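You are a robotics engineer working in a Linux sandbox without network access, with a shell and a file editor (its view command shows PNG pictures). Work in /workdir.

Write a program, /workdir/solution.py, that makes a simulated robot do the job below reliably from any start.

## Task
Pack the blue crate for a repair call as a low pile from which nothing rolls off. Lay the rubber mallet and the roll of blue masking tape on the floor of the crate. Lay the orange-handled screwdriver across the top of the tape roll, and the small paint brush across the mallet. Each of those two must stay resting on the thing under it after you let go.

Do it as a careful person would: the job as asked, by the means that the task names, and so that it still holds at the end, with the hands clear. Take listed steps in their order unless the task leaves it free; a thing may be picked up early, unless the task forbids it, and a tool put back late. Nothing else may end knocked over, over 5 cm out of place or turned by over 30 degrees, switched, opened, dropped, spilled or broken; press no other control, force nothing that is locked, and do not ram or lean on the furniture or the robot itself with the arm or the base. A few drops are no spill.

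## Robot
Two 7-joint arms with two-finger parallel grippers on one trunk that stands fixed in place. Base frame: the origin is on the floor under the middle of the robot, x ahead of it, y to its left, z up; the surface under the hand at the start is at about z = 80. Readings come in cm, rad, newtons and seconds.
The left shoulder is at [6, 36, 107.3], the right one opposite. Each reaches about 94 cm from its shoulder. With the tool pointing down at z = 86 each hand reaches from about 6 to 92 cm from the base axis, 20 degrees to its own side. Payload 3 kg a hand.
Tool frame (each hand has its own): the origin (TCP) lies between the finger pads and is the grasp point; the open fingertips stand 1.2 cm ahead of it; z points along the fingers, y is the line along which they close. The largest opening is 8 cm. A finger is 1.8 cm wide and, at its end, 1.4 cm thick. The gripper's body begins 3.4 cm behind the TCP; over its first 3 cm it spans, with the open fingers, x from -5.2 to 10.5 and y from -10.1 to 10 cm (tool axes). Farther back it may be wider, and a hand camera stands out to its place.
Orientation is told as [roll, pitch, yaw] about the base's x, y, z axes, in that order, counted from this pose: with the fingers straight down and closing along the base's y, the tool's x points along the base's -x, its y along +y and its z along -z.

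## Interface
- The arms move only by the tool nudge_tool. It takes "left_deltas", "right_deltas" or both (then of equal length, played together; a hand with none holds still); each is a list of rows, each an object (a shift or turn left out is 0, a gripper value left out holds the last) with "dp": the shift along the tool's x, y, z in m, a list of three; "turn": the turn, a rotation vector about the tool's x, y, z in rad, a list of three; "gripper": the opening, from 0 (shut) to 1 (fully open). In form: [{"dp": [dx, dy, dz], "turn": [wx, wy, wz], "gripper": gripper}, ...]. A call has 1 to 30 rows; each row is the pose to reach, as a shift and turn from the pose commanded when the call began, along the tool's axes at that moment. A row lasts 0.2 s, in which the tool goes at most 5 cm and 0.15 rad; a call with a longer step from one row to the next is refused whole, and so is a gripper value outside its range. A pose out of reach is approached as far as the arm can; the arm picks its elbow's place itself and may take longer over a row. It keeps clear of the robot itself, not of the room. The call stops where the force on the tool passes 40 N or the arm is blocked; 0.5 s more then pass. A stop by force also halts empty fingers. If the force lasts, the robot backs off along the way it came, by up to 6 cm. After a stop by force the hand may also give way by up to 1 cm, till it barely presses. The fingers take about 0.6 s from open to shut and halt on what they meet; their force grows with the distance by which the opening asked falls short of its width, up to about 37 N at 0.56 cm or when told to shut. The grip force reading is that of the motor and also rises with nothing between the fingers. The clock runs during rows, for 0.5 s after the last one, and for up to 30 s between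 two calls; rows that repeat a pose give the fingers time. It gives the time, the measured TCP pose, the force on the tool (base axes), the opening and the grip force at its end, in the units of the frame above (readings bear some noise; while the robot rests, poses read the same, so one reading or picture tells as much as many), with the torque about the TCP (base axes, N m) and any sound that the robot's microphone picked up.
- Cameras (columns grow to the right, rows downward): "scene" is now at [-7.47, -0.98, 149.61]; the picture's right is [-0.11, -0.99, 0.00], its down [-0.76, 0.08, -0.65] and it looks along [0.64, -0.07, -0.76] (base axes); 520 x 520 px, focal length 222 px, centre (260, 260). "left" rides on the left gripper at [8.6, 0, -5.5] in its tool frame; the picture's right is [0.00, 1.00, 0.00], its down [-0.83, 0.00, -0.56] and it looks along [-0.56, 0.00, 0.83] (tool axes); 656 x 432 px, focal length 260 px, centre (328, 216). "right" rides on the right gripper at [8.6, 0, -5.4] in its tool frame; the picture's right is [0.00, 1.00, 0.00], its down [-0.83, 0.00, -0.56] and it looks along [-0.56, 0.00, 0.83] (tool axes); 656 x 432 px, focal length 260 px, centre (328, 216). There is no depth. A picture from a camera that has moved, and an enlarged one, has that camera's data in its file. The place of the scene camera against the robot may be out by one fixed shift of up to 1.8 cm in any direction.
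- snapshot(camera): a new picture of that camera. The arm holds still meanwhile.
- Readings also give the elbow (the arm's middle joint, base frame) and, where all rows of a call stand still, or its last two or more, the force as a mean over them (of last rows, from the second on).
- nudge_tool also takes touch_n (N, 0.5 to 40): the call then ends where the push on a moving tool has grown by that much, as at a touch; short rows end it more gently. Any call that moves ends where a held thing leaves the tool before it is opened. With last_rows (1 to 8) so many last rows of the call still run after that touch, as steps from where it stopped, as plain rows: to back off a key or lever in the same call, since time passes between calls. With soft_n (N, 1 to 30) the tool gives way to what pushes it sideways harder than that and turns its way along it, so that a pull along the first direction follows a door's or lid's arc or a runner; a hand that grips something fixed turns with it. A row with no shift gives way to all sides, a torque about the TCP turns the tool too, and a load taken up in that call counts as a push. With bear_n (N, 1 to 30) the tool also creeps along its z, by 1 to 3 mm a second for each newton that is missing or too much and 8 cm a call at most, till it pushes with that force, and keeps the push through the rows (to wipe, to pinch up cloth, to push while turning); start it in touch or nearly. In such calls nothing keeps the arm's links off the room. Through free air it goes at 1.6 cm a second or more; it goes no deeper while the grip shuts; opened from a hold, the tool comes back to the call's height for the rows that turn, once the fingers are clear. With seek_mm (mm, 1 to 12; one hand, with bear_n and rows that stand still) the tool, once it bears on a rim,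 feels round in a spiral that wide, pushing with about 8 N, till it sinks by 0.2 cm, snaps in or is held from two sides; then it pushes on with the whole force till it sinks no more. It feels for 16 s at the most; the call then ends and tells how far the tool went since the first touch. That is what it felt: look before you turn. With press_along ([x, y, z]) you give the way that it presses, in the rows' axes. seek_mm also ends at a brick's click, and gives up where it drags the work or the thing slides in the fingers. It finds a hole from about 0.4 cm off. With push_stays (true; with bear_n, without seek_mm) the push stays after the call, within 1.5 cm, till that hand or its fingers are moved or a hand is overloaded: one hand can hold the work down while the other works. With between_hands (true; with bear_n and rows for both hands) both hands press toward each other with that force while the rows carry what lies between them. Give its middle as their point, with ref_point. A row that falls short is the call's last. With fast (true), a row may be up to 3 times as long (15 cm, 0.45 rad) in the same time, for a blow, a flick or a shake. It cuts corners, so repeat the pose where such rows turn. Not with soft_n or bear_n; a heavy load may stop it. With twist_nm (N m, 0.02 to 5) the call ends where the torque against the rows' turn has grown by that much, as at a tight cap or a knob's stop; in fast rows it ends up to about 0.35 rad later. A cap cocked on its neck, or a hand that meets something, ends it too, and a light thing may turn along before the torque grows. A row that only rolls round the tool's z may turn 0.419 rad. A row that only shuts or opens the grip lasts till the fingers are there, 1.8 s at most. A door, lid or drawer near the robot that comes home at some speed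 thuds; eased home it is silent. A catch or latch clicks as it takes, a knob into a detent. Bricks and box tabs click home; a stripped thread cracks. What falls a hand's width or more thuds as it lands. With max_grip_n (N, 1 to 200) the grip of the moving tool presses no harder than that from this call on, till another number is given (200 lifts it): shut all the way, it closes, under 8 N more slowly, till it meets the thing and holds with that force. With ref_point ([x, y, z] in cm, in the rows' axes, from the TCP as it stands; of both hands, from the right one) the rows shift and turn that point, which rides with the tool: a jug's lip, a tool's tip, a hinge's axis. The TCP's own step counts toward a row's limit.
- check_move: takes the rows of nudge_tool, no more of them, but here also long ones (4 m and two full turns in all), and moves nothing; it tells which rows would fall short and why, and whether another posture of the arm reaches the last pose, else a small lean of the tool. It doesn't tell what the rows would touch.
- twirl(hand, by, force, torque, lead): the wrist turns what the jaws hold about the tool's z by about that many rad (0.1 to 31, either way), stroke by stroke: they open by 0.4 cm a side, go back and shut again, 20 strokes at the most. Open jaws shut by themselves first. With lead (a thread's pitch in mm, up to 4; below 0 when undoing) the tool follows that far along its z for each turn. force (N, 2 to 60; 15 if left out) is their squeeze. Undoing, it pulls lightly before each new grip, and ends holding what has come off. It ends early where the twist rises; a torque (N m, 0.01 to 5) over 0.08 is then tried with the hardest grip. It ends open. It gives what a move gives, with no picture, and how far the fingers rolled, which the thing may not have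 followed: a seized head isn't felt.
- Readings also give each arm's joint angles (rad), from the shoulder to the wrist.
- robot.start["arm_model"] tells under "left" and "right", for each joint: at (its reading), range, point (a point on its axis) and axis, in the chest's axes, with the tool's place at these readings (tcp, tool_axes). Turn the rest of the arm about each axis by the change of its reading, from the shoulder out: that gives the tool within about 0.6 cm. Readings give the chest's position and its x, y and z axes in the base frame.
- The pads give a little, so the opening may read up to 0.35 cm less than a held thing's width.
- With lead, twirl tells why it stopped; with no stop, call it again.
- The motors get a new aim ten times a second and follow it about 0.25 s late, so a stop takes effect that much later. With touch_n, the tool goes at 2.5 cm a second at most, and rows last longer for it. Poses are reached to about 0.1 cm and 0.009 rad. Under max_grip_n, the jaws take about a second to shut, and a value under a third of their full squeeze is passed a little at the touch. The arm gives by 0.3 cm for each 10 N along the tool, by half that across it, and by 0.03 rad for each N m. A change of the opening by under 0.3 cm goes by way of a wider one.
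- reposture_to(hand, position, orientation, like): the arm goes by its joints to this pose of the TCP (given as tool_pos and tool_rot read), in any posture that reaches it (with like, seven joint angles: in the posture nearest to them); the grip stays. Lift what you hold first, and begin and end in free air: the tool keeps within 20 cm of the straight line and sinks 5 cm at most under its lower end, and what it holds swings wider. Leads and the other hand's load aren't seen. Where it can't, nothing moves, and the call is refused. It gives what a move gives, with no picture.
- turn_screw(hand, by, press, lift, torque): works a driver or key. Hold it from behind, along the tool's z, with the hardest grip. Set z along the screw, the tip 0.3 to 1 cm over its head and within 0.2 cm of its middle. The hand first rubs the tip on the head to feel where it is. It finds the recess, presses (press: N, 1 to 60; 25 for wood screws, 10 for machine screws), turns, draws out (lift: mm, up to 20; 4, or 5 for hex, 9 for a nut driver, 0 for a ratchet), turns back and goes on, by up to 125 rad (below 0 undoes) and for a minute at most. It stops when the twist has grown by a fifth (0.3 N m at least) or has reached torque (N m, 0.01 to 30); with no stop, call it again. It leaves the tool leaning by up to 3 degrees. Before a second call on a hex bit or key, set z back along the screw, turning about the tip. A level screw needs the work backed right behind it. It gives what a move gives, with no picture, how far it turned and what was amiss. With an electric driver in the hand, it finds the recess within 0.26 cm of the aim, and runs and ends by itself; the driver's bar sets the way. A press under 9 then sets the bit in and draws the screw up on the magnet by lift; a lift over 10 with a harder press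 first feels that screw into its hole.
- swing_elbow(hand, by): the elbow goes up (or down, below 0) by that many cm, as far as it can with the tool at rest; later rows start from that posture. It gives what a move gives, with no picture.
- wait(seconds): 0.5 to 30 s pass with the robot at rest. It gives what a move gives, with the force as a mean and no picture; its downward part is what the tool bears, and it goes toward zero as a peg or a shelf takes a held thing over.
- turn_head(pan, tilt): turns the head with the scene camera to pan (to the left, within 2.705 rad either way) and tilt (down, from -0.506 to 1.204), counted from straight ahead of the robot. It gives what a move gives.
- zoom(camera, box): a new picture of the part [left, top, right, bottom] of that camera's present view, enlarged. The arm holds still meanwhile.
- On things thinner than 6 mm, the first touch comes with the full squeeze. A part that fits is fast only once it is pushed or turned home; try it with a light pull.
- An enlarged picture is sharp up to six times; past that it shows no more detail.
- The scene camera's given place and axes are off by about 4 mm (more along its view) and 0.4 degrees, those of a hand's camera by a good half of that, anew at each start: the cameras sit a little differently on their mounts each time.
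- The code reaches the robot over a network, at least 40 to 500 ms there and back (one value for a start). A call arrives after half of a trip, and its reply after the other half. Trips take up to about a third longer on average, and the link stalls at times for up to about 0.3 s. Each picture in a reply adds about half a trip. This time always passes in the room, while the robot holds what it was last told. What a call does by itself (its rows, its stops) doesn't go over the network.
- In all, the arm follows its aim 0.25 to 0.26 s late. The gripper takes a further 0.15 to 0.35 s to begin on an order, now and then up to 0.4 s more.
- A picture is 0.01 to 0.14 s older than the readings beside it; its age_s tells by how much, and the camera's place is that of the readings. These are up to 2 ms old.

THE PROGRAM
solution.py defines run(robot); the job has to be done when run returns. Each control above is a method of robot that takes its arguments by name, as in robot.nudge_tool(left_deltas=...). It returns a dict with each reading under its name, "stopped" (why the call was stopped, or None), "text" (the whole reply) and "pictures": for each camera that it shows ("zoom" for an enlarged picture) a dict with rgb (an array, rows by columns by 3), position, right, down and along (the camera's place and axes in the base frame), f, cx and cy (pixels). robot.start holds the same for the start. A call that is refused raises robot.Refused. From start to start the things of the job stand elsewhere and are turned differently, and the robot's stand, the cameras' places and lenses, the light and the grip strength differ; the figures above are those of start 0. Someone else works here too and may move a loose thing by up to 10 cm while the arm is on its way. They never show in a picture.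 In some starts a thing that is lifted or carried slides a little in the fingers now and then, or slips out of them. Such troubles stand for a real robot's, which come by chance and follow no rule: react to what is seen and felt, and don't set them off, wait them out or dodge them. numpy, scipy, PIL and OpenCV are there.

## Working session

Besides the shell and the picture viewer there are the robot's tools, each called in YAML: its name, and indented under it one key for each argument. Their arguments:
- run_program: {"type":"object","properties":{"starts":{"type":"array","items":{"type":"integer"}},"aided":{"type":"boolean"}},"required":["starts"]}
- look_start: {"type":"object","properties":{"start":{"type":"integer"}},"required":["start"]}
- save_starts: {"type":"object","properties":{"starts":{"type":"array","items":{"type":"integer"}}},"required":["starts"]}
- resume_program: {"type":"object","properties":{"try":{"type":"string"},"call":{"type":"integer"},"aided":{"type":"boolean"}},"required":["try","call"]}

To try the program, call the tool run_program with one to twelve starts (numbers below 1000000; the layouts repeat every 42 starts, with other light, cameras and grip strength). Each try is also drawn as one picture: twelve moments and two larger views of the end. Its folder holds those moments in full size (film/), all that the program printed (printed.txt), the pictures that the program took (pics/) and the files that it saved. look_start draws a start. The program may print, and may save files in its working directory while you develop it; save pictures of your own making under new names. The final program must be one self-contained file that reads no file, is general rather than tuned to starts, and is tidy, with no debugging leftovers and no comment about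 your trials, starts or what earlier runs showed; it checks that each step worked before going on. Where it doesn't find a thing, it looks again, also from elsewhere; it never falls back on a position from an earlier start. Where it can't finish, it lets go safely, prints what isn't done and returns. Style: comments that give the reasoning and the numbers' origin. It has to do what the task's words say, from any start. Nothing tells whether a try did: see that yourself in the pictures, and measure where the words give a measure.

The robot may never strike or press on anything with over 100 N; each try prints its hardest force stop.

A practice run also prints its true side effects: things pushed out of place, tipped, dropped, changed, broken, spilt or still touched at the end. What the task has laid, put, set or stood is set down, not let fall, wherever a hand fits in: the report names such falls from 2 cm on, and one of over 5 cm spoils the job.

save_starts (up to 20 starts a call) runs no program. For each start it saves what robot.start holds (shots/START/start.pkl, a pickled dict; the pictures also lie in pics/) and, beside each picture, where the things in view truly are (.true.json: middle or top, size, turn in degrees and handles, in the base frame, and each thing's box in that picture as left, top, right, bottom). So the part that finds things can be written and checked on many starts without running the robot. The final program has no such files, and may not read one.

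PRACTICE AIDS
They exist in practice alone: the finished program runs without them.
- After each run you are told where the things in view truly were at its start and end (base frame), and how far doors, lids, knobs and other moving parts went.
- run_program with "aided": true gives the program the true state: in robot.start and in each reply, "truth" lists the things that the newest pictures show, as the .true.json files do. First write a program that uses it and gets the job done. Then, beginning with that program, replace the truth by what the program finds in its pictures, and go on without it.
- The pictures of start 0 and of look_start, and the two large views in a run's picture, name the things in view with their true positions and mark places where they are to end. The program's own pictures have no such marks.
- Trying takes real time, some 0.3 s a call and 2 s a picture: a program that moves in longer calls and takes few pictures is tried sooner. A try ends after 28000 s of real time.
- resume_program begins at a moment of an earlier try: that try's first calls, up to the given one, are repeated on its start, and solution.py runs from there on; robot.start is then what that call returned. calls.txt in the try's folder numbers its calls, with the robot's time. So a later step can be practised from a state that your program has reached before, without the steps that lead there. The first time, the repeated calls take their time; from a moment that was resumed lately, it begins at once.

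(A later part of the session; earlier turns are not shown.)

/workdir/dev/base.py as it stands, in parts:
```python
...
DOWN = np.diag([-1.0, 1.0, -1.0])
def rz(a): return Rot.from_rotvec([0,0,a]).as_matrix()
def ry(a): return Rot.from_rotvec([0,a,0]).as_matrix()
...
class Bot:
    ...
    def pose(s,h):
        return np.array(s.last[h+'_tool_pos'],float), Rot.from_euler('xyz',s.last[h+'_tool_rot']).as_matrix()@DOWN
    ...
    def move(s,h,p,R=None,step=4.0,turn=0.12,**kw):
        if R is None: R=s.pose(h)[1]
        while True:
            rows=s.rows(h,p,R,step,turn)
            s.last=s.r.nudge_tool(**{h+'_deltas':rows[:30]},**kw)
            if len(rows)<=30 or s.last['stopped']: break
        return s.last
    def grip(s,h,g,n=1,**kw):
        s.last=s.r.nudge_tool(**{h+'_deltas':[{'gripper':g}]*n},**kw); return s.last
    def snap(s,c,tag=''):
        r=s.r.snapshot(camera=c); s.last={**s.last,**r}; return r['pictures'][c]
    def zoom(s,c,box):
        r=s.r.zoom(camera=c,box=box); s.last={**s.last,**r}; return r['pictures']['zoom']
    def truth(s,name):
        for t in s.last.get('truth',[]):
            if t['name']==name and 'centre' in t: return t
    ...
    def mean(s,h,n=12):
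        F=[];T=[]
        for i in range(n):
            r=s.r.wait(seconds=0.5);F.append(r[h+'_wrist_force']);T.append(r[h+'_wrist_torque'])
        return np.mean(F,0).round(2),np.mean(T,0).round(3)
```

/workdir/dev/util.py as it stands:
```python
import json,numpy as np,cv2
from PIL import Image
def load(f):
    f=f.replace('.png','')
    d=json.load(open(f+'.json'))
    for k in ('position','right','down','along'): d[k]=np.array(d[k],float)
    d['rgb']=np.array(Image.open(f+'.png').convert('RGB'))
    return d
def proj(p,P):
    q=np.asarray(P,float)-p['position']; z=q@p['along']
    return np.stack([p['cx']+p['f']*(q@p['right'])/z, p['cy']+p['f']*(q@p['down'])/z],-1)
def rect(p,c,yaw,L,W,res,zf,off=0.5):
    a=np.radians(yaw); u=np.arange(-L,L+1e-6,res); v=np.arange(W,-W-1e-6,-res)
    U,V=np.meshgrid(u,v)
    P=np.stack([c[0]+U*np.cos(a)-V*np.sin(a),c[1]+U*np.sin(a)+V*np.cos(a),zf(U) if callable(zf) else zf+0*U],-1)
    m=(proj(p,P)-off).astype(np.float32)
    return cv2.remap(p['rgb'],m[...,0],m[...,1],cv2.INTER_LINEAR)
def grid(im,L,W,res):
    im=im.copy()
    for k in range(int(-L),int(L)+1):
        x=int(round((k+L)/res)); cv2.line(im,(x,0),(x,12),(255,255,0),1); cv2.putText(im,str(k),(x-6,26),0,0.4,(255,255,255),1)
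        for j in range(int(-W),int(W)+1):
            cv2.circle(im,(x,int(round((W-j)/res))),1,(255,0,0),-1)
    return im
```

View /workdir/dev/m.png

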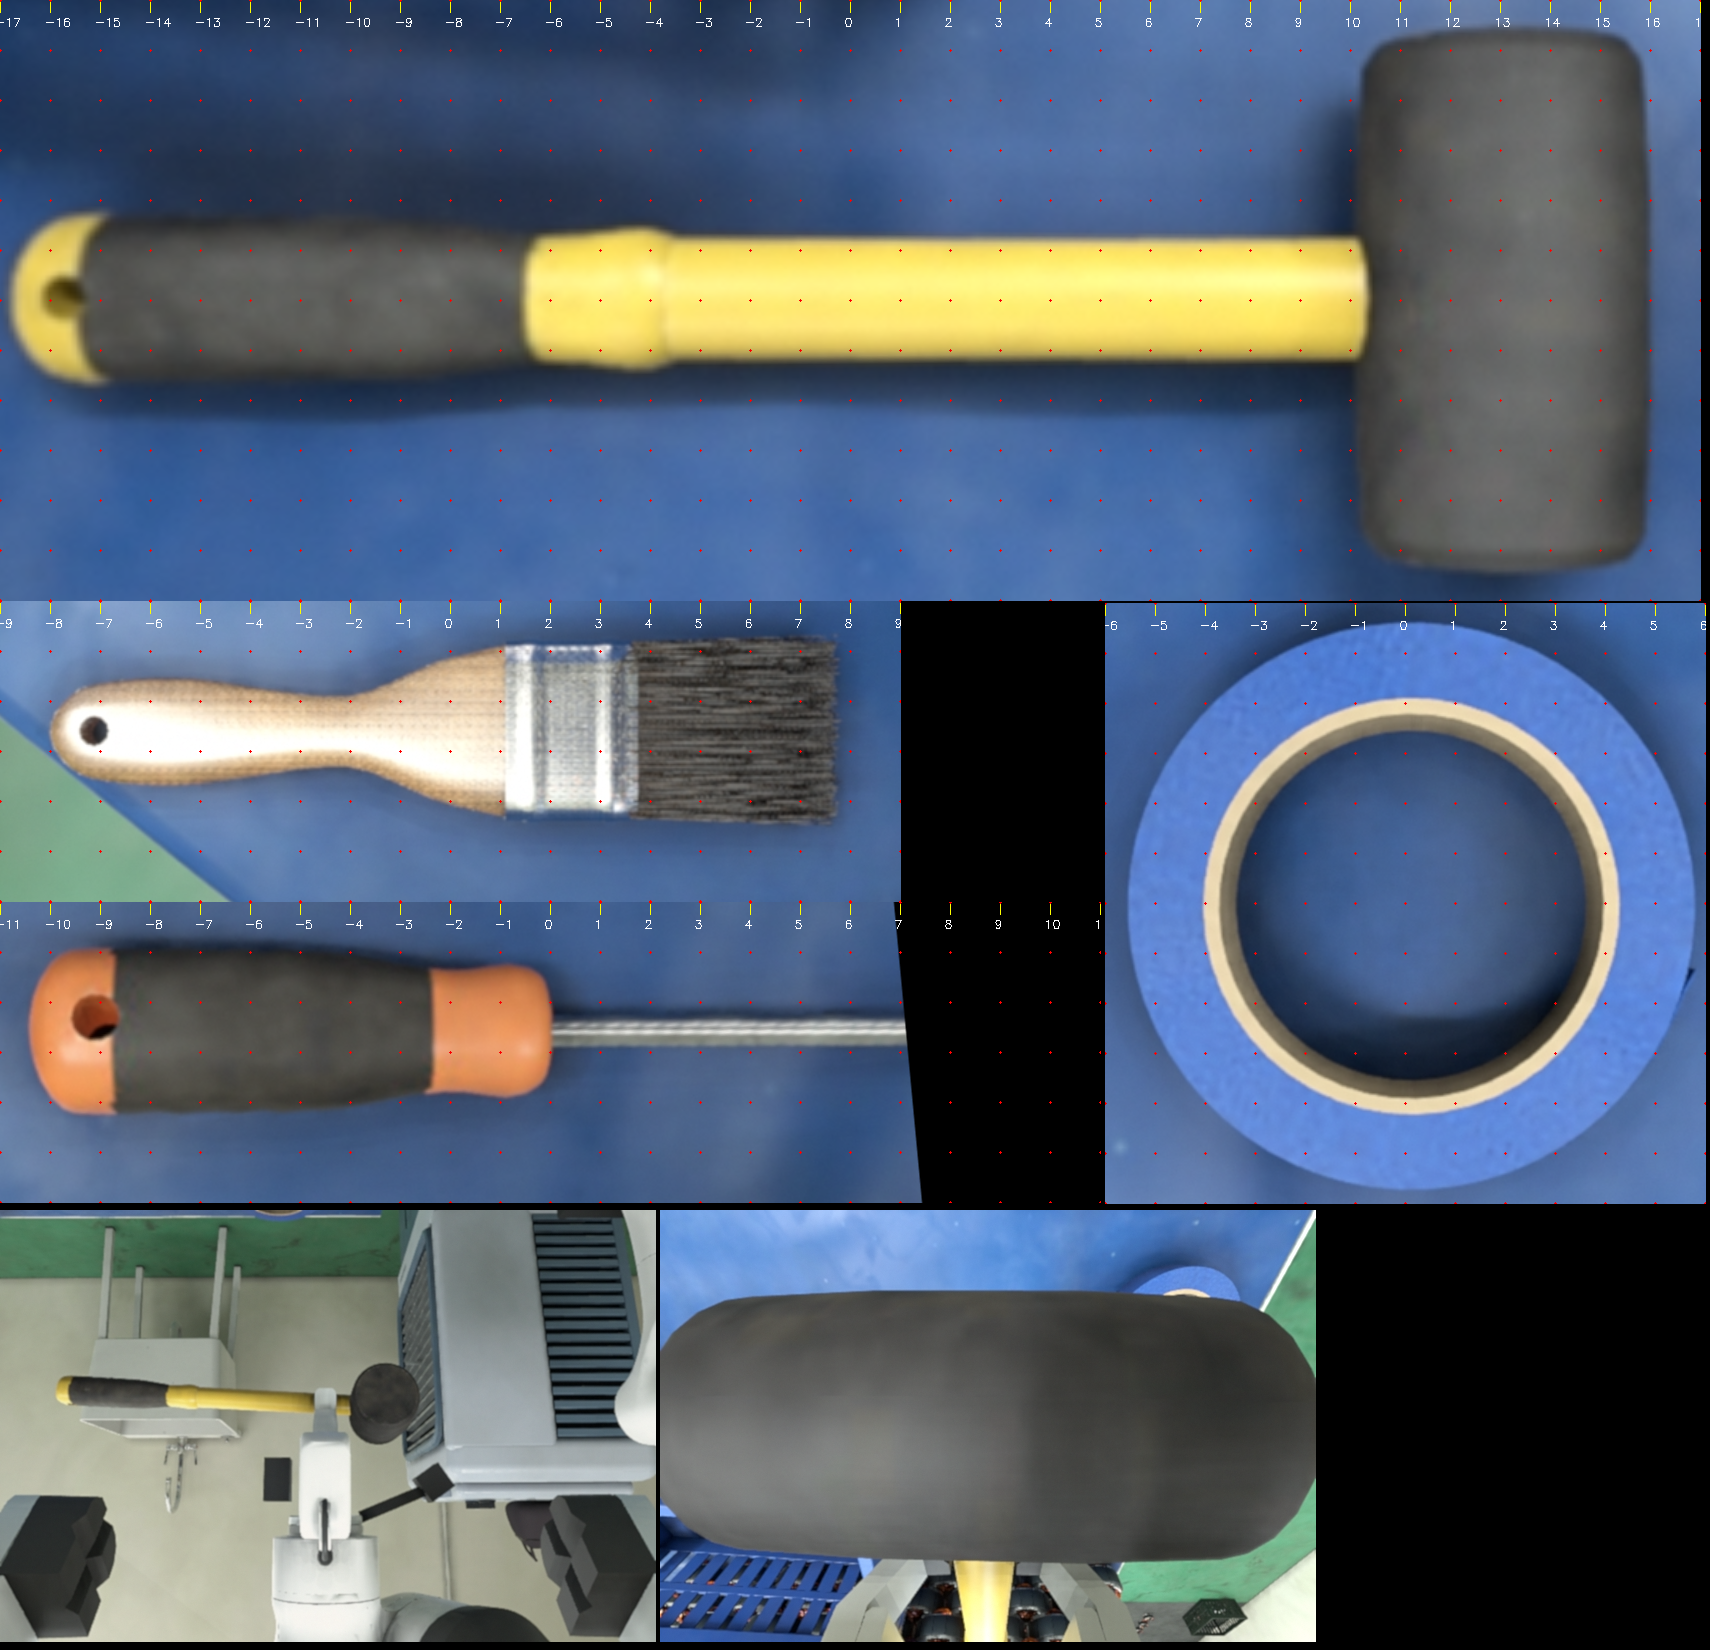

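```bash
cd /workdir; cat >> dev/base.py <<'E'
    def see(s,h,name):
        s.snap(h); return s.truth(name)
def U(deg): return np.array([np.cos(np.radians(deg)),np.sin(np.radians(deg)),0])
def near(a,ref,per=180): return a-per*round((a-ref)/per)
E
cat > dev/e4.py <<'E'
def run(robot):
    b=Bot(robot)
    b.move('right',[50,-45,112],DOWN)
    b.move('left',[63,13.7,100],DOWN)
    b.move('left',[63,13.7,82.7],DOWN,step=2)
    b.grip('left',0.0)
    b.move('left',[63,13.7,100],DOWN,step=2)
    R=rz(-np.pi/2)@DOWN
    b.move('left',[56,10,100],R,step=2)
    b.move('left',[55,-2,84],R,step=2)
    r=b.move('left',[55,-2,81],R,step=0.2,touch_n=3); print(r['stopped'],r['left_tool_pos'])
    b.grip('left',0.7); b.move('left',[55,-2,105]); m=b.see('left','rubber mallet'); print(m)
    b.move('left',[50,35,110],DOWN)
    b.move('right',[55,-40,105],DOWN)
    for d in (1.0,1.4,1.8,2.2):
        t=b.see('right','paint brush')
        yaw=near(t['yaw'],0); sg=1 if abs(yaw-t['yaw'])<1 else -1
        g=np.array(t['centre'])+2.2*U(t['yaw']); R=rz(np.radians(yaw))@DOWN
        b.move('right',[g[0],g[1],90],R); b.grip('right',0.7)
        b.move('right',[g[0],g[1],81.5],R,step=2); b.move('right',[g[0],g[1],81.5],R)
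        r=b.grip('right',0.0); print('grip',r['right_opening'],r['right_tool_pos'])
        b.move('right',[g[0],g[1],92],R,step=2)
        ax=np.array(m['centre'])+0*U(m['yaw'])
        yaw2=near(m['yaw']+90,0)
        R=Rot.from_rotvec(-0.05*U(m['yaw']+90)).as_matrix()@rz(np.radians(yaw2))@DOWN
        p=ax+sg*(2.2-d)*U(yaw2)
        b.move('right',[p[0],p[1],92],R)
        b.move('right',[p[0],p[1],86],R,step=2)
        r=b.move('right',[p[0],p[1],83],R,step=0.1,touch_n=1.5); print(r['stopped'][:30],r['right_tool_pos'],r['right_wrist_force'])
        b.zoom('right',[178,100,478,400]); print(d,'held',b.truth('paint brush'))
        b.grip('right',0.62); 
        b.move('right',[p[0],p[1],92],R,step=1); b.r.wait(seconds=2)
        t=b.see('right','paint brush'); print(d,'free',t,b.truth('rubber mallet')['centre'])
        # put it back on the table
        yaw=near(t['yaw'],0); g=np.array(t['centre'])+2.2*U(t['yaw']); R=rz(np.radians(yaw))@DOWN
        b.move('right',[g[0],g[1],92],R); b.move('right',[g[0],g[1],84.7],R,step=1)
        r=b.grip('right',0.0); print('regrip',r['right_opening'])
        b.move('right',[g[0],g[1],92],R); b.move('right',[56,-42,92],DOWN); b.move('right',[56,-42,85],DOWN)
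        b.move('right',[56,-42,81],DOWN,step=0.3,touch_n=3); b.grip('right',0.7); b.move('right',[54,-42,100],DOWN)
E
cat dev/base.py dev/e4.py > solution.py
```

```text
(no output)
```

run_program:
  starts: [7]
  aided: true

```text
start 7: the program ran to its end; ended at 177 s after 109 calls; force stops 0; side effects: none; picture: runs/005_start7/film.png
truly, at the start (base frame, cm): rubber mallet middle [71.0, 13.7, 82.9], turned -180.0 degrees; masking tape middle [61.2, 29.1, 81.2], turned 76.0 degrees; cross screwdriver middle [79.7, -46.1, 81.5], turned 14.0 degrees; paint brush middle [58.8, -49.9, 80.6], turned 39.0 degrees
truly, at the end (base frame, cm): rubber mallet middle [55.0, -10.0, 82.9], turned 90.0 degrees; blue crate top [81.0, -15.8, 80.6], turned 82.0 degrees; masking tape middle [61.2, 29.1, 81.2], turned 76.0 degrees; cross screwdriver middle [79.7, -46.1, 81.5], turned 14.0 degrees; paint brush middle [53.4, -41.9, 80.6], turned 0.0 degrees; blue crate middle [81.0, -15.8, 87.5], turned 82.0 degrees
stopped in row 8 (left hand): the force on the tool changed by as much as was asked; the commanded pose now lies on the row's line, as far along as the tool got [55.01, -1.92, 82.66]
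{'name': 'rubber mallet', 'centre': [55.0, -9.9, 82.9], 'size': [31.9, 10.1, 5.8], 'yaw': 90.0, 'tilt': 0, 'foot_top_z': [80.0, 85.8], 'handles': [[55.0, -19.9, 81.5]]}
grip 0.01 [60.55, -48.48, 81.55]
stopped in row 21 (right hand) [56.25, -9.89, 84.14] [0.4, -0.9, 0.0]
1.0 held {'name': 'paint brush', 'centre': [56.5, -40.7, 80.6], 'size': [15.4, 3.6, 1.2], 'yaw': 63.0, 'tilt': 0, 'foot_top_z': [80.0, 81.2], 'handles': [[54.5, -44.7, 80.5]]}
1.0 free {'name': 'paint brush', 'centre': [56.5, -40.7, 80.6], 'size': [15.4, 3.6, 1.2], 'yaw': 63.0, 'tilt': 0, 'foot_top_z': [80.0, 81.2], 'handles': [[54.5, -44.7, 80.5]]} [55.0, -10.0, 82.9]
regrip 0.03
grip 3.48 [57.53, -36.04, 81.51]
stopped in row 17 (right hand) [55.82, -9.94, 84.49] [-0.5, -0.4, 0.4]
1.4 held {'name': 'paint brush', 'centre': [53.6, -9.9, 83.6], 'size': [15.4, 3.6, 1.2], 'yaw': 0.0, 'tilt': 3, 'foot_top_z': [82.9, 84.3], 'handles': [[49.1, -9.9, 83.5]]}
1.4 free {'name': 'paint brush', 'centre': [53.1, -9.9, 83.0], 'size': [15.4, 3.6, 1.2], 'yaw': -3.0, 'tilt': 22, 'foot_top_z': [79.4, 86.5], 'handles': [[48.9, -9.7, 81.2]]} [55.0, -10.0, 82.9]
regrip 3.54
grip 3.51 [56.08, -41.96, 81.51]
stopped in row 17 (right hand) [55.46, -9.96, 84.5] [-0.4, 0.5, 0.2]
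1.8 held {'name': 'paint brush', 'centre': [53.2, -9.9, 83.6], 'size': [15.4, 3.6, 1.2], 'yaw': 0.0, 'tilt': 3, 'foot_top_z': [82.9, 84.3], 'handles': [[48.7, -9.9, 83.5]]}
1.8 free {'name': 'paint brush', 'centre': [53.1, -9.9, 83.0], 'size': [15.4, 3.6, 1.2], 'yaw': -3.0, 'tilt': 23, 'foot_top_z': [79.4, 86.6], 'handles': [[49.0, -9.7, 81.2]]} [55.0, -10.0, 82.9]
regrip 3.49
grip 3.52 [56.17, -41.95, 81.46]
stopped in row 17 (right hand) [54.97, -9.98, 84.45] [0.1, -0.2, -0.1]
2.2 held {'name': 'paint brush', 'centre': [52.7, -9.9, 83.6], 'size': [15.4, 3.6, 1.2], 'yaw': -1.0, 'tilt': 3, 'foot_top_z': [82.9, 84.3], 'handles': [[48.2, -9.9, 83.5]]}
2.2 free {'name': 'paint brush', 'centre': [52.3, -9.8, 82.7], 'size': [15.4, 3.6, 1.2], 'yaw': -5.0, 'tilt': 22, 'foot_top_z': [79.2, 86.2], 'handles': [[48.2, -9.4, 81.0]]} [55.0, -10.0, 82.9]
regrip 3.51
```

```bash
cd /workdir; cat > dev/e5.py <<'E'
def run(robot):
    b=Bot(robot)
    m={'centre':[55.0,-10,82.9],'yaw':90}
    for d in DS:
        t=b.see('right','paint brush')
        yaw=near(t['yaw'],0); sg=1 if abs(yaw-t['yaw'])<1 else -1
        g=np.array(t['centre'])+2.2*U(t['yaw']); R=rz(np.radians(yaw))@DOWN
        b.move('right',[g[0],g[1],90],R); b.grip('right',0.7)
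        b.move('right',[g[0],g[1],81.5],R,step=2); b.move('right',[g[0],g[1],81.5],R)
        r=b.grip('right',0.0)
        b.move('right',[g[0],g[1],92],R,step=2)
        ax=np.array(m['centre'])+0*U(m['yaw'])
        yaw2=near(m['yaw']+90,0)
        R=Rot.from_rotvec(-0.05*U(m['yaw']+90)).as_matrix()@rz(np.radians(yaw2))@DOWN
        p=ax+sg*(2.2-d)*U(yaw2)
        b.move('right',[p[0],p[1],92],R)
        b.move('right',[p[0],p[1],85.5],R,step=2)
        r=b.move('right',[p[0],p[1],83],R,step=0.1,touch_n=1.5); print(r['right_tool_pos'],r['right_wrist_force'])
        b.zoom('right',[178,100,478,400]); t=b.truth('paint brush'); print(d,'held',t['centre'],t['yaw'],t['tilt'])
        b.grip('right',0.62); 
        b.move('right',[p[0],p[1],92],R,step=1); b.r.wait(seconds=2)
        t=b.see('right','paint brush'); print(d,'free',t['centre'],t['yaw'],t['tilt'],t['handles'],b.truth('rubber mallet')['centre'])
        # put it back on the table
        yaw=near(t['yaw'],0); g=np.array(t['centre'])+1.6*U(t['yaw']); R=rz(np.radians(yaw))@DOWN
        b.move('right',[g[0],g[1],92],R); b.move('right',[g[0],g[1],84.5 if t['handles'][0][2]<83.8 else 83.5],R,step=1)
        r=b.grip('right',0.0)
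        b.move('right',[g[0],g[1],92],R); b.move('right',[56,-42,92],DOWN); b.move('right',[56,-42,85],DOWN)
        b.move('right',[56,-42,81],DOWN,step=0.3,touch_n=3); b.grip('right',0.7); b.move('right',[54,-42,100],DOWN)
DS=(0.0,0.4,0.7,1.0,1.2)
E
cat dev/base.py dev/e5.py > solution.py
```

```text
(no output)
```

resume_program:
  try: "005_start7"
  call: 109
  aided: true

```text
start 7: the program ran to its end; ended at 363 s after 120 calls; force stops 2, the hardest at 40 N; side effects: none; picture: runs/006_start7/film.png
truly, at the start (base frame, cm): rubber mallet middle [71.0, 13.7, 82.9], turned -180.0 degrees; masking tape middle [61.2, 29.1, 81.2], turned 76.0 degrees; cross screwdriver middle [79.7, -46.1, 81.5], turned 14.0 degrees; paint brush middle [58.8, -49.9, 80.6], turned 39.0 degrees
truly, at the end (base frame, cm): rubber mallet middle [54.8, -10.3, 82.9], turned 89.0 degrees; blue crate top [81.0, -15.8, 80.6], turned 82.0 degrees; masking tape middle [61.2, 29.1, 81.2], turned 76.0 degrees; cross screwdriver middle [79.7, -46.1, 81.5], turned 14.0 degrees; paint brush middle [54.3, -42.0, 80.6], turned 0.0 degrees; blue crate middle [81.0, -15.8, 87.5], turned 82.0 degrees
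[57.26, -9.96, 84.4] [0.2, -0.2, 0.4]
0.0 held [55.1, -9.9, 83.5] 0.0 3
0.0 free [55.4, -9.9, 83.6] 2.0 26 [[51.4, -10.1, 85.5]] [55.0, -10.0, 82.9]
[56.83, -10.0, 84.48] [0.6, -0.8, 0.5]
0.4 held [54.6, -10.0, 83.5] 0.0 3
0.4 free [54.7, -10.0, 83.5] 0.0 10 [[50.2, -10.0, 84.1]] [54.9, -10.0, 82.9]
[56.46, -9.98, 84.09] [-0.5, -0.6, -0.3]
0.7 held [54.2, -10.1, 86.1] 0.0 7
0.7 free [54.0, -10.3, 83.3] -3.0 17 [[49.6, -10.0, 82.1]] [54.8, -10.3, 82.9]
[56.27, -9.95, 84.47] [0.8, -0.8, -0.2]
1.0 held [54.0, -10.0, 83.5] 1.0 3
1.0 free [53.8, -10.0, 83.3] 0.0 17 [[49.5, -10.0, 82.1]] [54.8, -10.3, 82.9]
[55.97, -9.97, 84.49] [-0.4, -0.2, -0.4]
1.2 held [53.8, -10.0, 83.6] 1.0 3
1.2 free [53.5, -9.9, 83.1] -1.0 23 [[49.3, -9.8, 81.4]] [54.8, -10.3, 82.9]
```

```bash
cd /workdir; cat > dev/e6.py <<'E'
def run(robot):
    b=Bot(robot)
    b.move('right',[50,-45,112],DOWN)
    b.move('left',[55,29,100],DOWN)
    for i in range(2):
        t=b.see('left','masking tape'); c=np.array(t['centre'])
        b.move('left',[c[0],c[1]-4.7,87],DOWN)
    b.grip('left',0.55)
    b.move('left',[c[0],c[1]-4.7,81.6],DOWN,step=2)
    r=b.grip('left',0.0); print('tape',r['left_opening'])
    b.move('left',[c[0],c[1]-4.7,92],DOWN,step=2); print(b.see('left','masking tape'),b.mean('left'))
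    b.move('left',[57,12,90],DOWN,step=2);b.move('left',[57,12,83],DOWN,step=2)
    r=b.move('left',[57,12,80],DOWN,step=0.2,touch_n=3); print(r['left_tool_pos'])
    b.grip('left',0.5); b.move('left',[57,12,100]); tp=b.see('left','masking tape'); print(tp)
    b.move('left',[50,45,110],DOWN)
    b.move('right',[70,-47,100],DOWN)
    for i in range(2):
        t=b.see('right','cross screwdriver'); c=np.array(t['centre'])-5*U(t['yaw']); R=rz(np.radians(near(t['yaw'],0)))@DOWN
        b.move('right',[c[0],c[1],88],R)
    b.move('right',[c[0],c[1],81.7],R,step=2)
    r=b.grip('right',0.0); print('driver',r['right_opening'])
    b.move('right',[c[0],c[1],102],R,step=2); print(b.see('right','cross screwdriver'),b.mean('right'))
    b.move('right',[57,10,102],DOWN)
    for d in (-5.2,-4.6,-4.2,-3.5,-2.5,-1.5):
        p=np.array(tp['centre'])+(-5-d)*U(0)
        b.move('right',[p[0],p[1],92],DOWN)
        b.move('right',[p[0],p[1],85.5],DOWN,step=2)
        r=b.move('right',[p[0],p[1],82],DOWN,step=0.15,touch_n=2); print(r['right_tool_pos'])
        t=b.see('right','cross screwdriver'); print(d,'held',t['centre'],t['yaw'],t['tilt'])
        b.grip('right',0.6); b.move('right',[p[0],p[1],92],DOWN,step=1); b.r.wait(seconds=3)
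        t=b.see('right','cross screwdriver'); tp=b.truth('masking tape'); print(d,'free',t['centre'],t['yaw'],t['tilt'],t['handles'],tp['centre'])
        c=np.array(t['centre'])-5*U(t['yaw']); R=rz(np.radians(near(t['yaw'],0)))@DOWN
        b.move('right',[c[0],c[1],88],R); b.move('right',[c[0],c[1],84.2],R,step=1); b.grip('right',0.0)
        b.move('right',[c[0],c[1],92],R)
E
cat dev/base.py dev/e6.py > solution.py
```

```text
(no output)
```

resume_program:
  try: "005_start7"
  call: 109
  aided: true

```text
start 7: the program ran to its end; ended at 341 s after 124 calls; force stops 0; side effects: screwdriver is still touched; picture: runs/007_start7/film.png
truly, at the start (base frame, cm): rubber mallet middle [71.0, 13.7, 82.9], turned -180.0 degrees; masking tape middle [61.2, 29.1, 81.2], turned 76.0 degrees; cross screwdriver middle [79.7, -46.1, 81.5], turned 14.0 degrees; paint brush middle [58.8, -49.9, 80.6], turned 39.0 degrees
truly, at the end (base frame, cm): rubber mallet middle [55.0, -10.0, 82.9], turned 90.0 degrees; masking tape middle [56.8, 16.3, 81.2], turned 76.0 degrees; cross screwdriver middle [58.3, 16.3, 91.4], turned -1.0 degrees; paint brush middle [53.4, -41.9, 80.6], turned 0.0 degrees; blue crate middle [81.0, -15.8, 87.5], turned 82.0 degrees
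tape 1.59
{'name': 'masking tape', 'centre': [61.3, 29.1, 91.7], 'size': [11.2, 11.2, 2.5], 'yaw': 75.0, 'tilt': 1, 'foot_top_z': [90.3, 93.0]} (array([-0.09, -0.03, -0.96]), array([-0.045, -0.008,  0.008]))
[57.01, 11.92, 82.34]
{'name': 'masking tape', 'centre': [56.9, 16.3, 81.2], 'size': [11.2, 11.2, 2.5], 'yaw': 75.0, 'tilt': 0, 'foot_top_z': [80.0, 82.5]}
driver 3.3
{'name': 'cross screwdriver', 'centre': [79.8, -46.0, 101.9], 'size': [20.4, 3.4, 3.1], 'yaw': 15.0, 'tilt': 1, 'foot_top_z': [100.3, 103.4], 'handles': [[74.3, -47.4, 101.8]]} (array([-0.05,  0.2 , -1.13]), array([-0.019,  0.03 , -0.003]))
[57.08, 16.23, 84.23]
-5.2 held [62.2, 16.3, 84.0] 1.0 1
-5.2 free [62.1, 16.3, 84.1] 1.0 3 [[56.4, 16.2, 83.7]] [56.9, 16.3, 81.2]
[56.52, 16.38, 84.16]
-4.6 held [61.5, 16.3, 84.1] -1.0 4
-4.6 free [61.5, 16.3, 84.1] -1.0 3 [[55.9, 16.4, 83.7]] [56.9, 16.3, 81.2]
[56.13, 16.23, 84.2]
-4.2 held [61.2, 16.3, 84.0] 1.0 3
-4.2 free [60.9, 16.3, 83.7] 1.0 1 [[55.3, 16.2, 83.6]] [57.0, 16.3, 81.2]
[55.54, 16.27, 84.53]
-3.5 held [60.5, 16.2, 84.0] -1.0 1
-3.5 free [60.7, 16.2, 83.4] 0.0 4 [[55.0, 16.2, 83.7]] [56.9, 16.3, 81.2]
[54.39, 16.29, 84.33]
-2.5 held [59.5, 16.3, 83.5] 0.0 4
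-2.5 free [59.4, 16.3, 83.5] 0.0 4 [[53.7, 16.3, 83.9]] [56.8, 16.3, 81.2]
[53.25, 16.38, 84.47]
-1.5 held [58.3, 16.4, 83.7] 0.0 4
-1.5 free [58.3, 16.4, 83.7] 0.0 4 [[52.6, 16.4, 84.0]] [56.8, 16.2, 81.2]
```

```bash
cd /workdir/dev; python3 - <<'E'
from util import *
p=load('../runs/002_start0/pics/021_right.png')
r=0.05
a=grid(rect(p,(62.2,-8.6),80,22,17,r,95.0),22,17,r)
b=grid(rect(p,(62.2,-8.6),80,22,17,r,80.6),22,17,r)
Image.fromarray(np.hstack([a,b])).save('m.png')
E
```

```text
(no output)
```

View /workdir/dev/m.png

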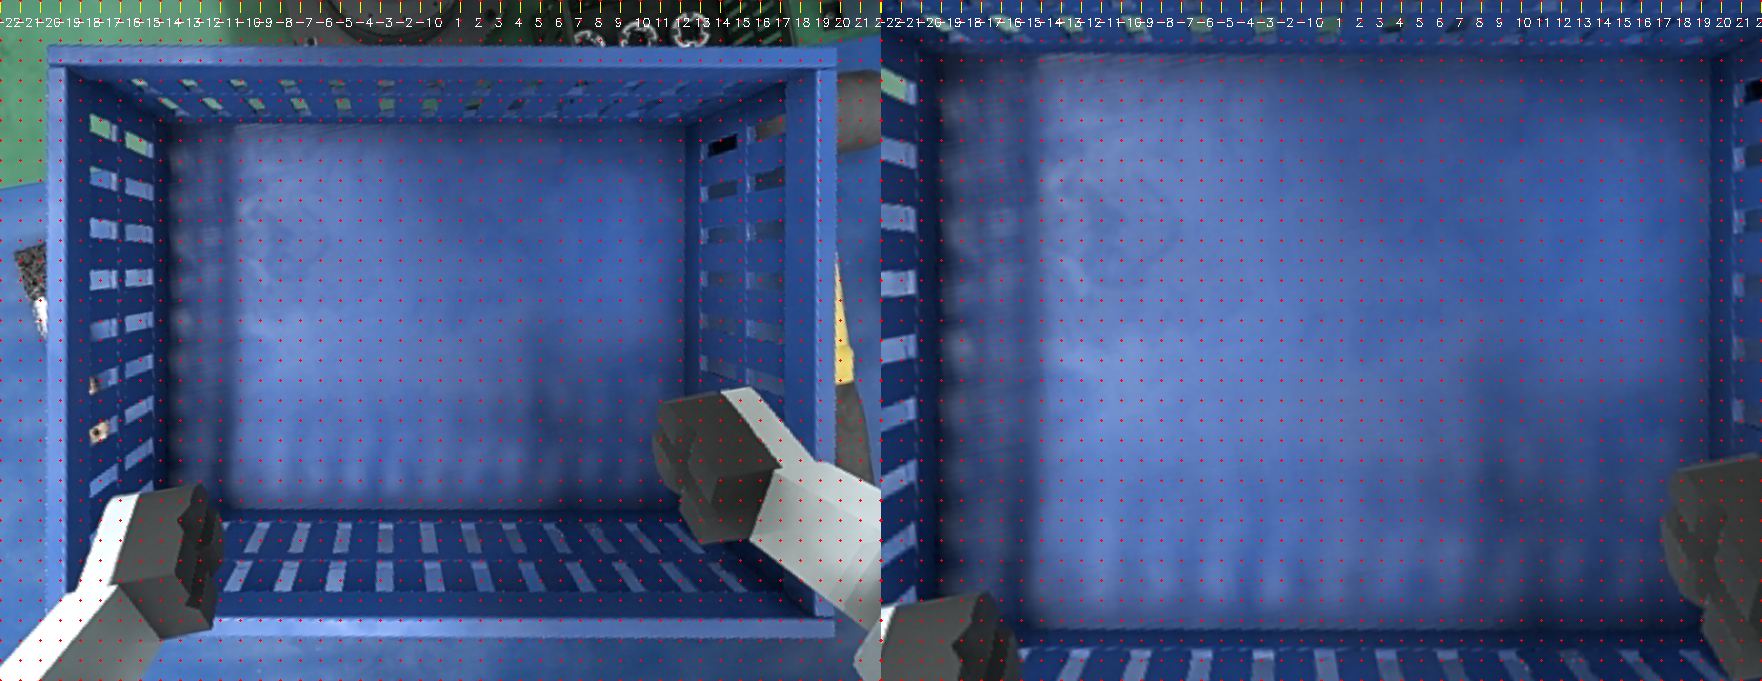

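```bash
cd /workdir; cat > dev/e7.py <<'E'
def run(robot):
    b=Bot(robot)
    far=robot.start['right_tool_pos'][0]<50.7
    b.grip('right',0.0)
    if far:
        b.move('right',[62,-45,112],rz(1.5)@DOWN); b.move('right',[62,-45,112],rz(3.0)@DOWN)
        for k in range(3):
            a=np.radians(-9.5); R=rz(a)@ry(-np.radians(47))@rz(np.pi)@DOWN
            b.move('right',[88,-49,100],R)
            t=b.see('right','cross screwdriver'); print(t['centre'],t['yaw'],t['handles'])
            c=np.array(t['centre'])-6*U(t['yaw']); d=U(-9.5)
            p=c+0.3*d
            r=b.move('right',[p[0],p[1],87],R,step=2); print(p,r['right_tool_pos'],r['right_tool_rot'],r['right_joint angles'],r['stopped'],r['time_s'])
            t=b.see('right','cross screwdriver'); print(t['centre'],t['yaw'],t['handles'])
            r=b.move('right',[p[0],p[1],82],R,step=0.2,touch_n=3); print(r['right_tool_pos'],r['right_tool_rot'],r['right_joint angles'],r['stopped'],r['right_wrist_force'],r['time_s'])
            q,Rq=b.pose('right')
            r=b.move('right',q-5*d-[0,0,0.15],Rq,step=0.4); print(r['right_tool_pos'],r['stopped'],r['right_wrist_force'])
            b.move('right',b.pose('right')[0]+[0,0,6],Rq)
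        t=b.see('right','cross screwdriver'); print(t['centre'],t['yaw'],t['handles'])
    else:
        R=rz(np.radians(80))@DOWN
        b.move('right',[58,-42,104],R)
        for k in range(2):
            t=b.see('right','paint brush'); print(t['centre'],t['yaw'])
            c=np.array(t['centre'])+1.0*U(t['yaw']); d=-U(80)
            b.move('right',[c[0],c[1]-0.5,104],R);b.move('right',[c[0],c[1]-0.5,84],R)
            t=b.see('right','paint brush'); print(t['centre'],t['yaw'])
            r=b.move('right',[c[0],c[1]-0.5,81],R,step=0.15,touch_n=3); print(r['right_tool_pos'],r['stopped'],r['right_wrist_force'])
            q,Rq=b.pose('right')
            r=b.move('right',q+4*d-[0,0,0.1],R,step=0.5); print(r['right_tool_pos'],r['stopped'],r['right_wrist_force'])
            b.move('right',b.pose('right')[0]+[0,0,20],R)
        t=b.see('right','paint brush'); print(t['centre'],t['yaw'])
E
cat dev/base.py dev/e7.py > solution.py
```

```text
(no output)
```

run_program:
  starts: [6,0]
  aided: true

```text
start 6: the program ran to its end; ended at 53 s after 25 calls; force stops 0; side effects: none; picture: runs/008_start6/film.png
truly, at the start (base frame, cm): rubber mallet middle [70.8, 18.5, 82.9], turned -178.0 degrees; blue crate top [68.7, -12.9, 80.6], turned -83.0 degrees; masking tape middle [78.3, 33.0, 81.2], turned -89.0 degrees; cross screwdriver middle [97.0, -43.8, 81.5], turned 78.0 degrees; paint brush middle [81.9, -48.4, 80.6], turned 156.0 degrees; blue crate middle [68.7, -12.9, 87.5], turned -83.0 degrees
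truly, at the end (base frame, cm): rubber mallet middle [70.8, 18.5, 82.9], turned -178.0 degrees; blue crate top [67.8, -11.7, 80.6], turned -85.0 degrees; masking tape middle [78.3, 33.0, 81.2], turned -89.0 degrees; cross screwdriver middle [91.1, -42.3, 81.0], turned 80.0 degrees; paint brush middle [81.9, -48.3, 80.6], turned 156.0 degrees; wound stator middle [109.4, -37.4, 82.4], turned -180.0 degrees; wound stator middle [109.3, -33.0, 86.1], turned 90.0 degrees; wound stator middle [109.4, -28.6, 89.8], turned 88.0 degrees; wound stator middle [109.4, -28.6, 82.4], turned 89.0 degrees; wound stator middle [118.6, -42.4, 86.1], turned 91.0 degrees; wound stator middle [118.6, -46.8, 82.4], turned 88.0 degrees; wound stator middle [109.5, -24.2, 93.5], turned 179.0 degrees; wound stator middle [109.4, -24.2, 86.1], turned -179.0 degrees; wound stator middle [118.6, -38.1, 89.8], turned -179.0 degrees; wound stator middle [118.7, -38.1, 82.4], turned 88.0 degrees; wound stator middle [118.6, -33.7, 93.5], turned 91.0 degrees
[97.0, -43.8, 81.5] 78.0 [[95.8, -49.3, 81.5]]
[ 96.04841554 -49.71839989  81.5       ] [96.19, -49.71, 87.05] [0.002, 0.82, 2.979] [-0.11, 1.337, -0.08, 0.754, 0.12, 0.232, -3.178] None 14.6
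[97.0, -43.8, 81.5] 78.0 [[95.8, -49.3, 81.5]]
[96.17, -49.72, 84.5] [0.003, 0.825, 2.981] [-0.117, 1.435, -0.077, 0.642, 0.105, 0.241, -3.164] stopped in row 17 (right hand): the force on the tool changed by as much as was asked; the commanded pose now lies on the row's line, as far along as the tool got [1.8, -0.1, 1.7] 19.4
[91.23, -48.92, 84.32] None [0.2, -0.1, -0.4]
[95.8, -43.4, 81.6] 77.0 [[94.6, -48.9, 81.7]]
[ 94.74617935 -49.29573467  81.6       ] [94.65, -49.29, 87.08] [0.003, 0.82, 2.97] [-0.108, 1.222, -0.065, 0.97, 0.068, 0.131, -3.138] None 28.9
[95.8, -43.4, 81.6] 77.0 [[94.6, -48.9, 81.7]]
[94.75, -49.4, 84.56] [0.003, 0.82, 2.97] [-0.117, 1.293, -0.058, 0.902, 0.056, 0.126, -3.131] stopped in row 15 (right hand): the force on the tool changed by as much as was asked; the commanded pose now lies on the row's line, as far along as the tool got [-0.6, -0.1, 1.2] 33.5
[89.75, -48.59, 84.38] None [1.1, -0.5, -0.7]
[92.4, -42.6, 80.8] 83.0 [[91.8, -48.1, 81.5]]
[ 91.96466962 -48.60479119  80.8       ] [92.08, -48.53, 86.89] [0.0, 0.815, 2.981] [-0.119, 1.098, -0.035, 1.211, 0.033, 0.017, -3.135] None 43.1
[92.4, -42.6, 80.8] 83.0 [[91.8, -48.1, 81.5]]
[91.98, -48.57, 84.42] [0.002, 0.817, 2.981] [-0.122, 1.154, -0.031, 1.176, 0.019, -0.003, -3.122] stopped in row 15 (right hand): the force on the tool changed by as much as was asked; the commanded pose now lies on the row's line, as far along as the tool got [0.5, 0.3, 0.1] 47.5
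[87.04, -47.79, 84.23] None [0.0, 0.7, 1.0]
[91.1, -42.3, 81.0] 80.0 [[90.1, -47.9, 81.7]]

start 0: the program ran to its end; ended at 26 s after 17 calls; force stops 0; side effects: none; picture: runs/008_start0/film.png
truly, at the start (base frame, cm): rubber mallet middle [65.9, 20.0, 82.9], turned -180.0 degrees; blue crate top [62.2, -8.6, 80.6], turned 80.0 degrees; masking tape middle [65.9, 32.0, 81.2], turned 90.0 degrees; cross screwdriver middle [97.1, -46.9, 81.5], turned 0.0 degrees; paint brush middle [59.4, -35.2, 80.6], turned -172.0 degrees; blue crate middle [62.2, -8.6, 87.5], turned 80.0 degrees; wound stator middle [104.4, 19.8, 93.5], turned 180.0 degrees; wound stator middle [104.3, 15.4, 97.2], turned -180.0 degrees; wound stator middle [104.4, 24.2, 89.8], turned 90.0 degrees
truly, at the end (base frame, cm): rubber mallet middle [65.9, 20.0, 82.9], turned -180.0 degrees; masking tape middle [65.9, 32.0, 81.2], turned 90.0 degrees; cross screwdriver middle [97.1, -46.9, 81.5], turned 0.0 degrees; paint brush middle [59.3, -36.3, 80.6], turned -171.0 degrees; blue crate middle [62.2, -8.6, 87.5], turned 80.0 degrees; wound stator middle [104.4, 19.8, 93.5], turned 180.0 degrees; wound stator middle [104.3, 15.4, 97.2], turned -180.0 degrees; wound stator middle [104.4, 24.2, 89.8], turned 90.0 degrees
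[59.4, -35.2, 80.6] -172.0
[59.4, -35.2, 80.6] -172.0
[58.49, -36.01, 82.36] stopped in row 15 (right hand): the force on the tool changed by as much as was asked; the commanded pose now lies on the row's line, as far along as the tool got [-0.1, 0.2, 0.3]
[57.8, -39.84, 82.29] None [-0.1, 0.0, -0.2]
[59.3, -35.9, 80.6] -171.0
[59.3, -35.9, 80.6] -171.0
[58.31, -36.44, 82.36] stopped in row 14 (right hand): the force on the tool changed by as much as was asked; the commanded pose now lies on the row's line, as far along as the tool got [-0.5, 0.0, 0.9]
[57.67, -40.58, 82.19] None [-0.9, 0.5, -0.6]
[59.3, -36.3, 80.6] -171.0
```

```bash
cd /workdir; ls runs/008_start6/film; cat > dev/e8.py <<'E'
def run(robot):
    b=Bot(robot)
    b.grip('right',0.0)
    R=rz(np.radians(80))@DOWN
    b.move('right',[58,-42,104],R)
    for k,(N,st) in enumerate(((3,0.5),(8,0.5),(15,0.5))):
        t=b.see('right','paint brush'); print(t['centre'],t['yaw'])
        c=np.array(t['centre'])+1.0*U(t['yaw']); d=-U(80)
        b.move('right',[c[0],c[1]-0.5,104],R);b.move('right',[c[0],c[1]-0.5,84],R)
        r=b.move('right',[c[0],c[1]-0.5,81],R,step=0.15,touch_n=3)
        q,Rq=b.pose('right')
        rows=[{'dp':[0,0,0]}]*8+b.rows('right',q+4*d,R,step=st)+b.rows('right',q+4*d,R,step=5)*2
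        r=b.last=robot.nudge_tool(right_deltas=rows,bear_n=N); print(N,r['right_tool_pos'],r['stopped'],r['right_wrist_force'])
        b.move('right',b.pose('right')[0]+[0,0,20],R)
    t=b.see('right','paint brush'); print(t['centre'],t['yaw'])
    # arm outline
    b.move('left',[55,40,125],DOWN)
    b.move('right',[75,-20,108],DOWN)
    b.move('left',[70,35,112],rz(-np.pi/2)@ry(-0.9)@DOWN)
    r=robot.snapshot(camera='left'); print(r['text'],r['right_joint angles'],r['right_tool_pos'],r['right_elbow'])
    b.snap('scene')
E
cat dev/base.py dev/e8.py > solution.py
```

```text
00_0s.png
01_5s.png
02_11s.png
03_11s.png
04_19s.png
05_26s.png
06_33s.png
07_40s.png
08_48s.png
09_48s.png
10_53s.png
11_53s.png
```

run_program:
  starts: [0]
  aided: true

```text
start 0: the program crashed; ended at 52 s after 25 calls; force stops 0; side effects: none; picture: runs/009_start0/film.png
truly, at the start (base frame, cm): rubber mallet middle [65.9, 20.0, 82.9], turned -180.0 degrees; blue crate top [62.2, -8.6, 80.6], turned 80.0 degrees; masking tape middle [65.9, 32.0, 81.2], turned 90.0 degrees; cross screwdriver middle [97.1, -46.9, 81.5], turned 0.0 degrees; paint brush middle [59.4, -35.2, 80.6], turned -172.0 degrees; blue crate middle [62.2, -8.6, 87.5], turned 80.0 degrees; wound stator middle [104.4, 19.8, 93.5], turned 180.0 degrees; wound stator middle [104.3, 15.4, 97.2], turned -180.0 degrees; wound stator middle [104.4, 24.2, 89.8], turned 90.0 degrees
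truly, at the end (base frame, cm): rubber mallet middle [65.9, 20.0, 82.9], turned -180.0 degrees; masking tape middle [65.9, 32.0, 81.2], turned 90.0 degrees; cross screwdriver middle [97.1, -46.9, 81.5], turned 0.0 degrees; paint brush middle [57.6, -47.1, 80.6], turned -172.0 degrees; blue crate middle [62.2, -8.6, 87.5], turned 80.0 degrees; wound stator middle [104.3, -15.4, 100.9], turned 88.0 degrees; wound stator middle [104.3, -11.0, 104.6], turned 89.0 degrees; wound stator middle [104.3, -19.8, 97.2], turned 89.0 degrees; wound stator middle [104.5, -6.6, 108.3], turned -180.0 degrees; wound stator middle [104.4, -11.0, 97.2], turned 89.0 degrees; wound stator middle [104.3, -6.6, 100.9], turned -180.0 degrees; wound stator middle [104.3, -15.4, 93.5], turned 91.0 degrees; wound stator middle [104.5, -24.2, 93.5], turned 179.0 degrees; wound stator middle [104.5, -2.2, 104.6], turned 92.0 degrees; wound stator middle [104.5, -2.2, 112.0], turned -179.0 degrees; wound stator middle [104.4, -19.8, 89.8], turned 90.0 degrees
[59.4, -35.2, 80.6] -172.0
3 [57.76, -40.02, 82.35] None [-0.7, -1.8, 2.8]
[58.8, -39.2, 80.6] -173.0
8 [57.21, -43.78, 82.39] None [1.2, 2.2, 9.0]
[58.2, -43.1, 80.6] -172.0
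15 [56.7, -47.58, 82.35] None [0.5, 6.1, 14.4]
[57.6, -47.1, 80.6] -172.0
Traceback (most recent call last):
  File "solution.py", line 64, in run
    r=robot.snapshot(camera='left'); print(r['text'],r['right_joint angles'],r['right_tool_pos'],r['right_elbow'])
                                                     ~^^^^^^^^^^^^^^^^^^^^^^
KeyError: 'right_joint angles'
```

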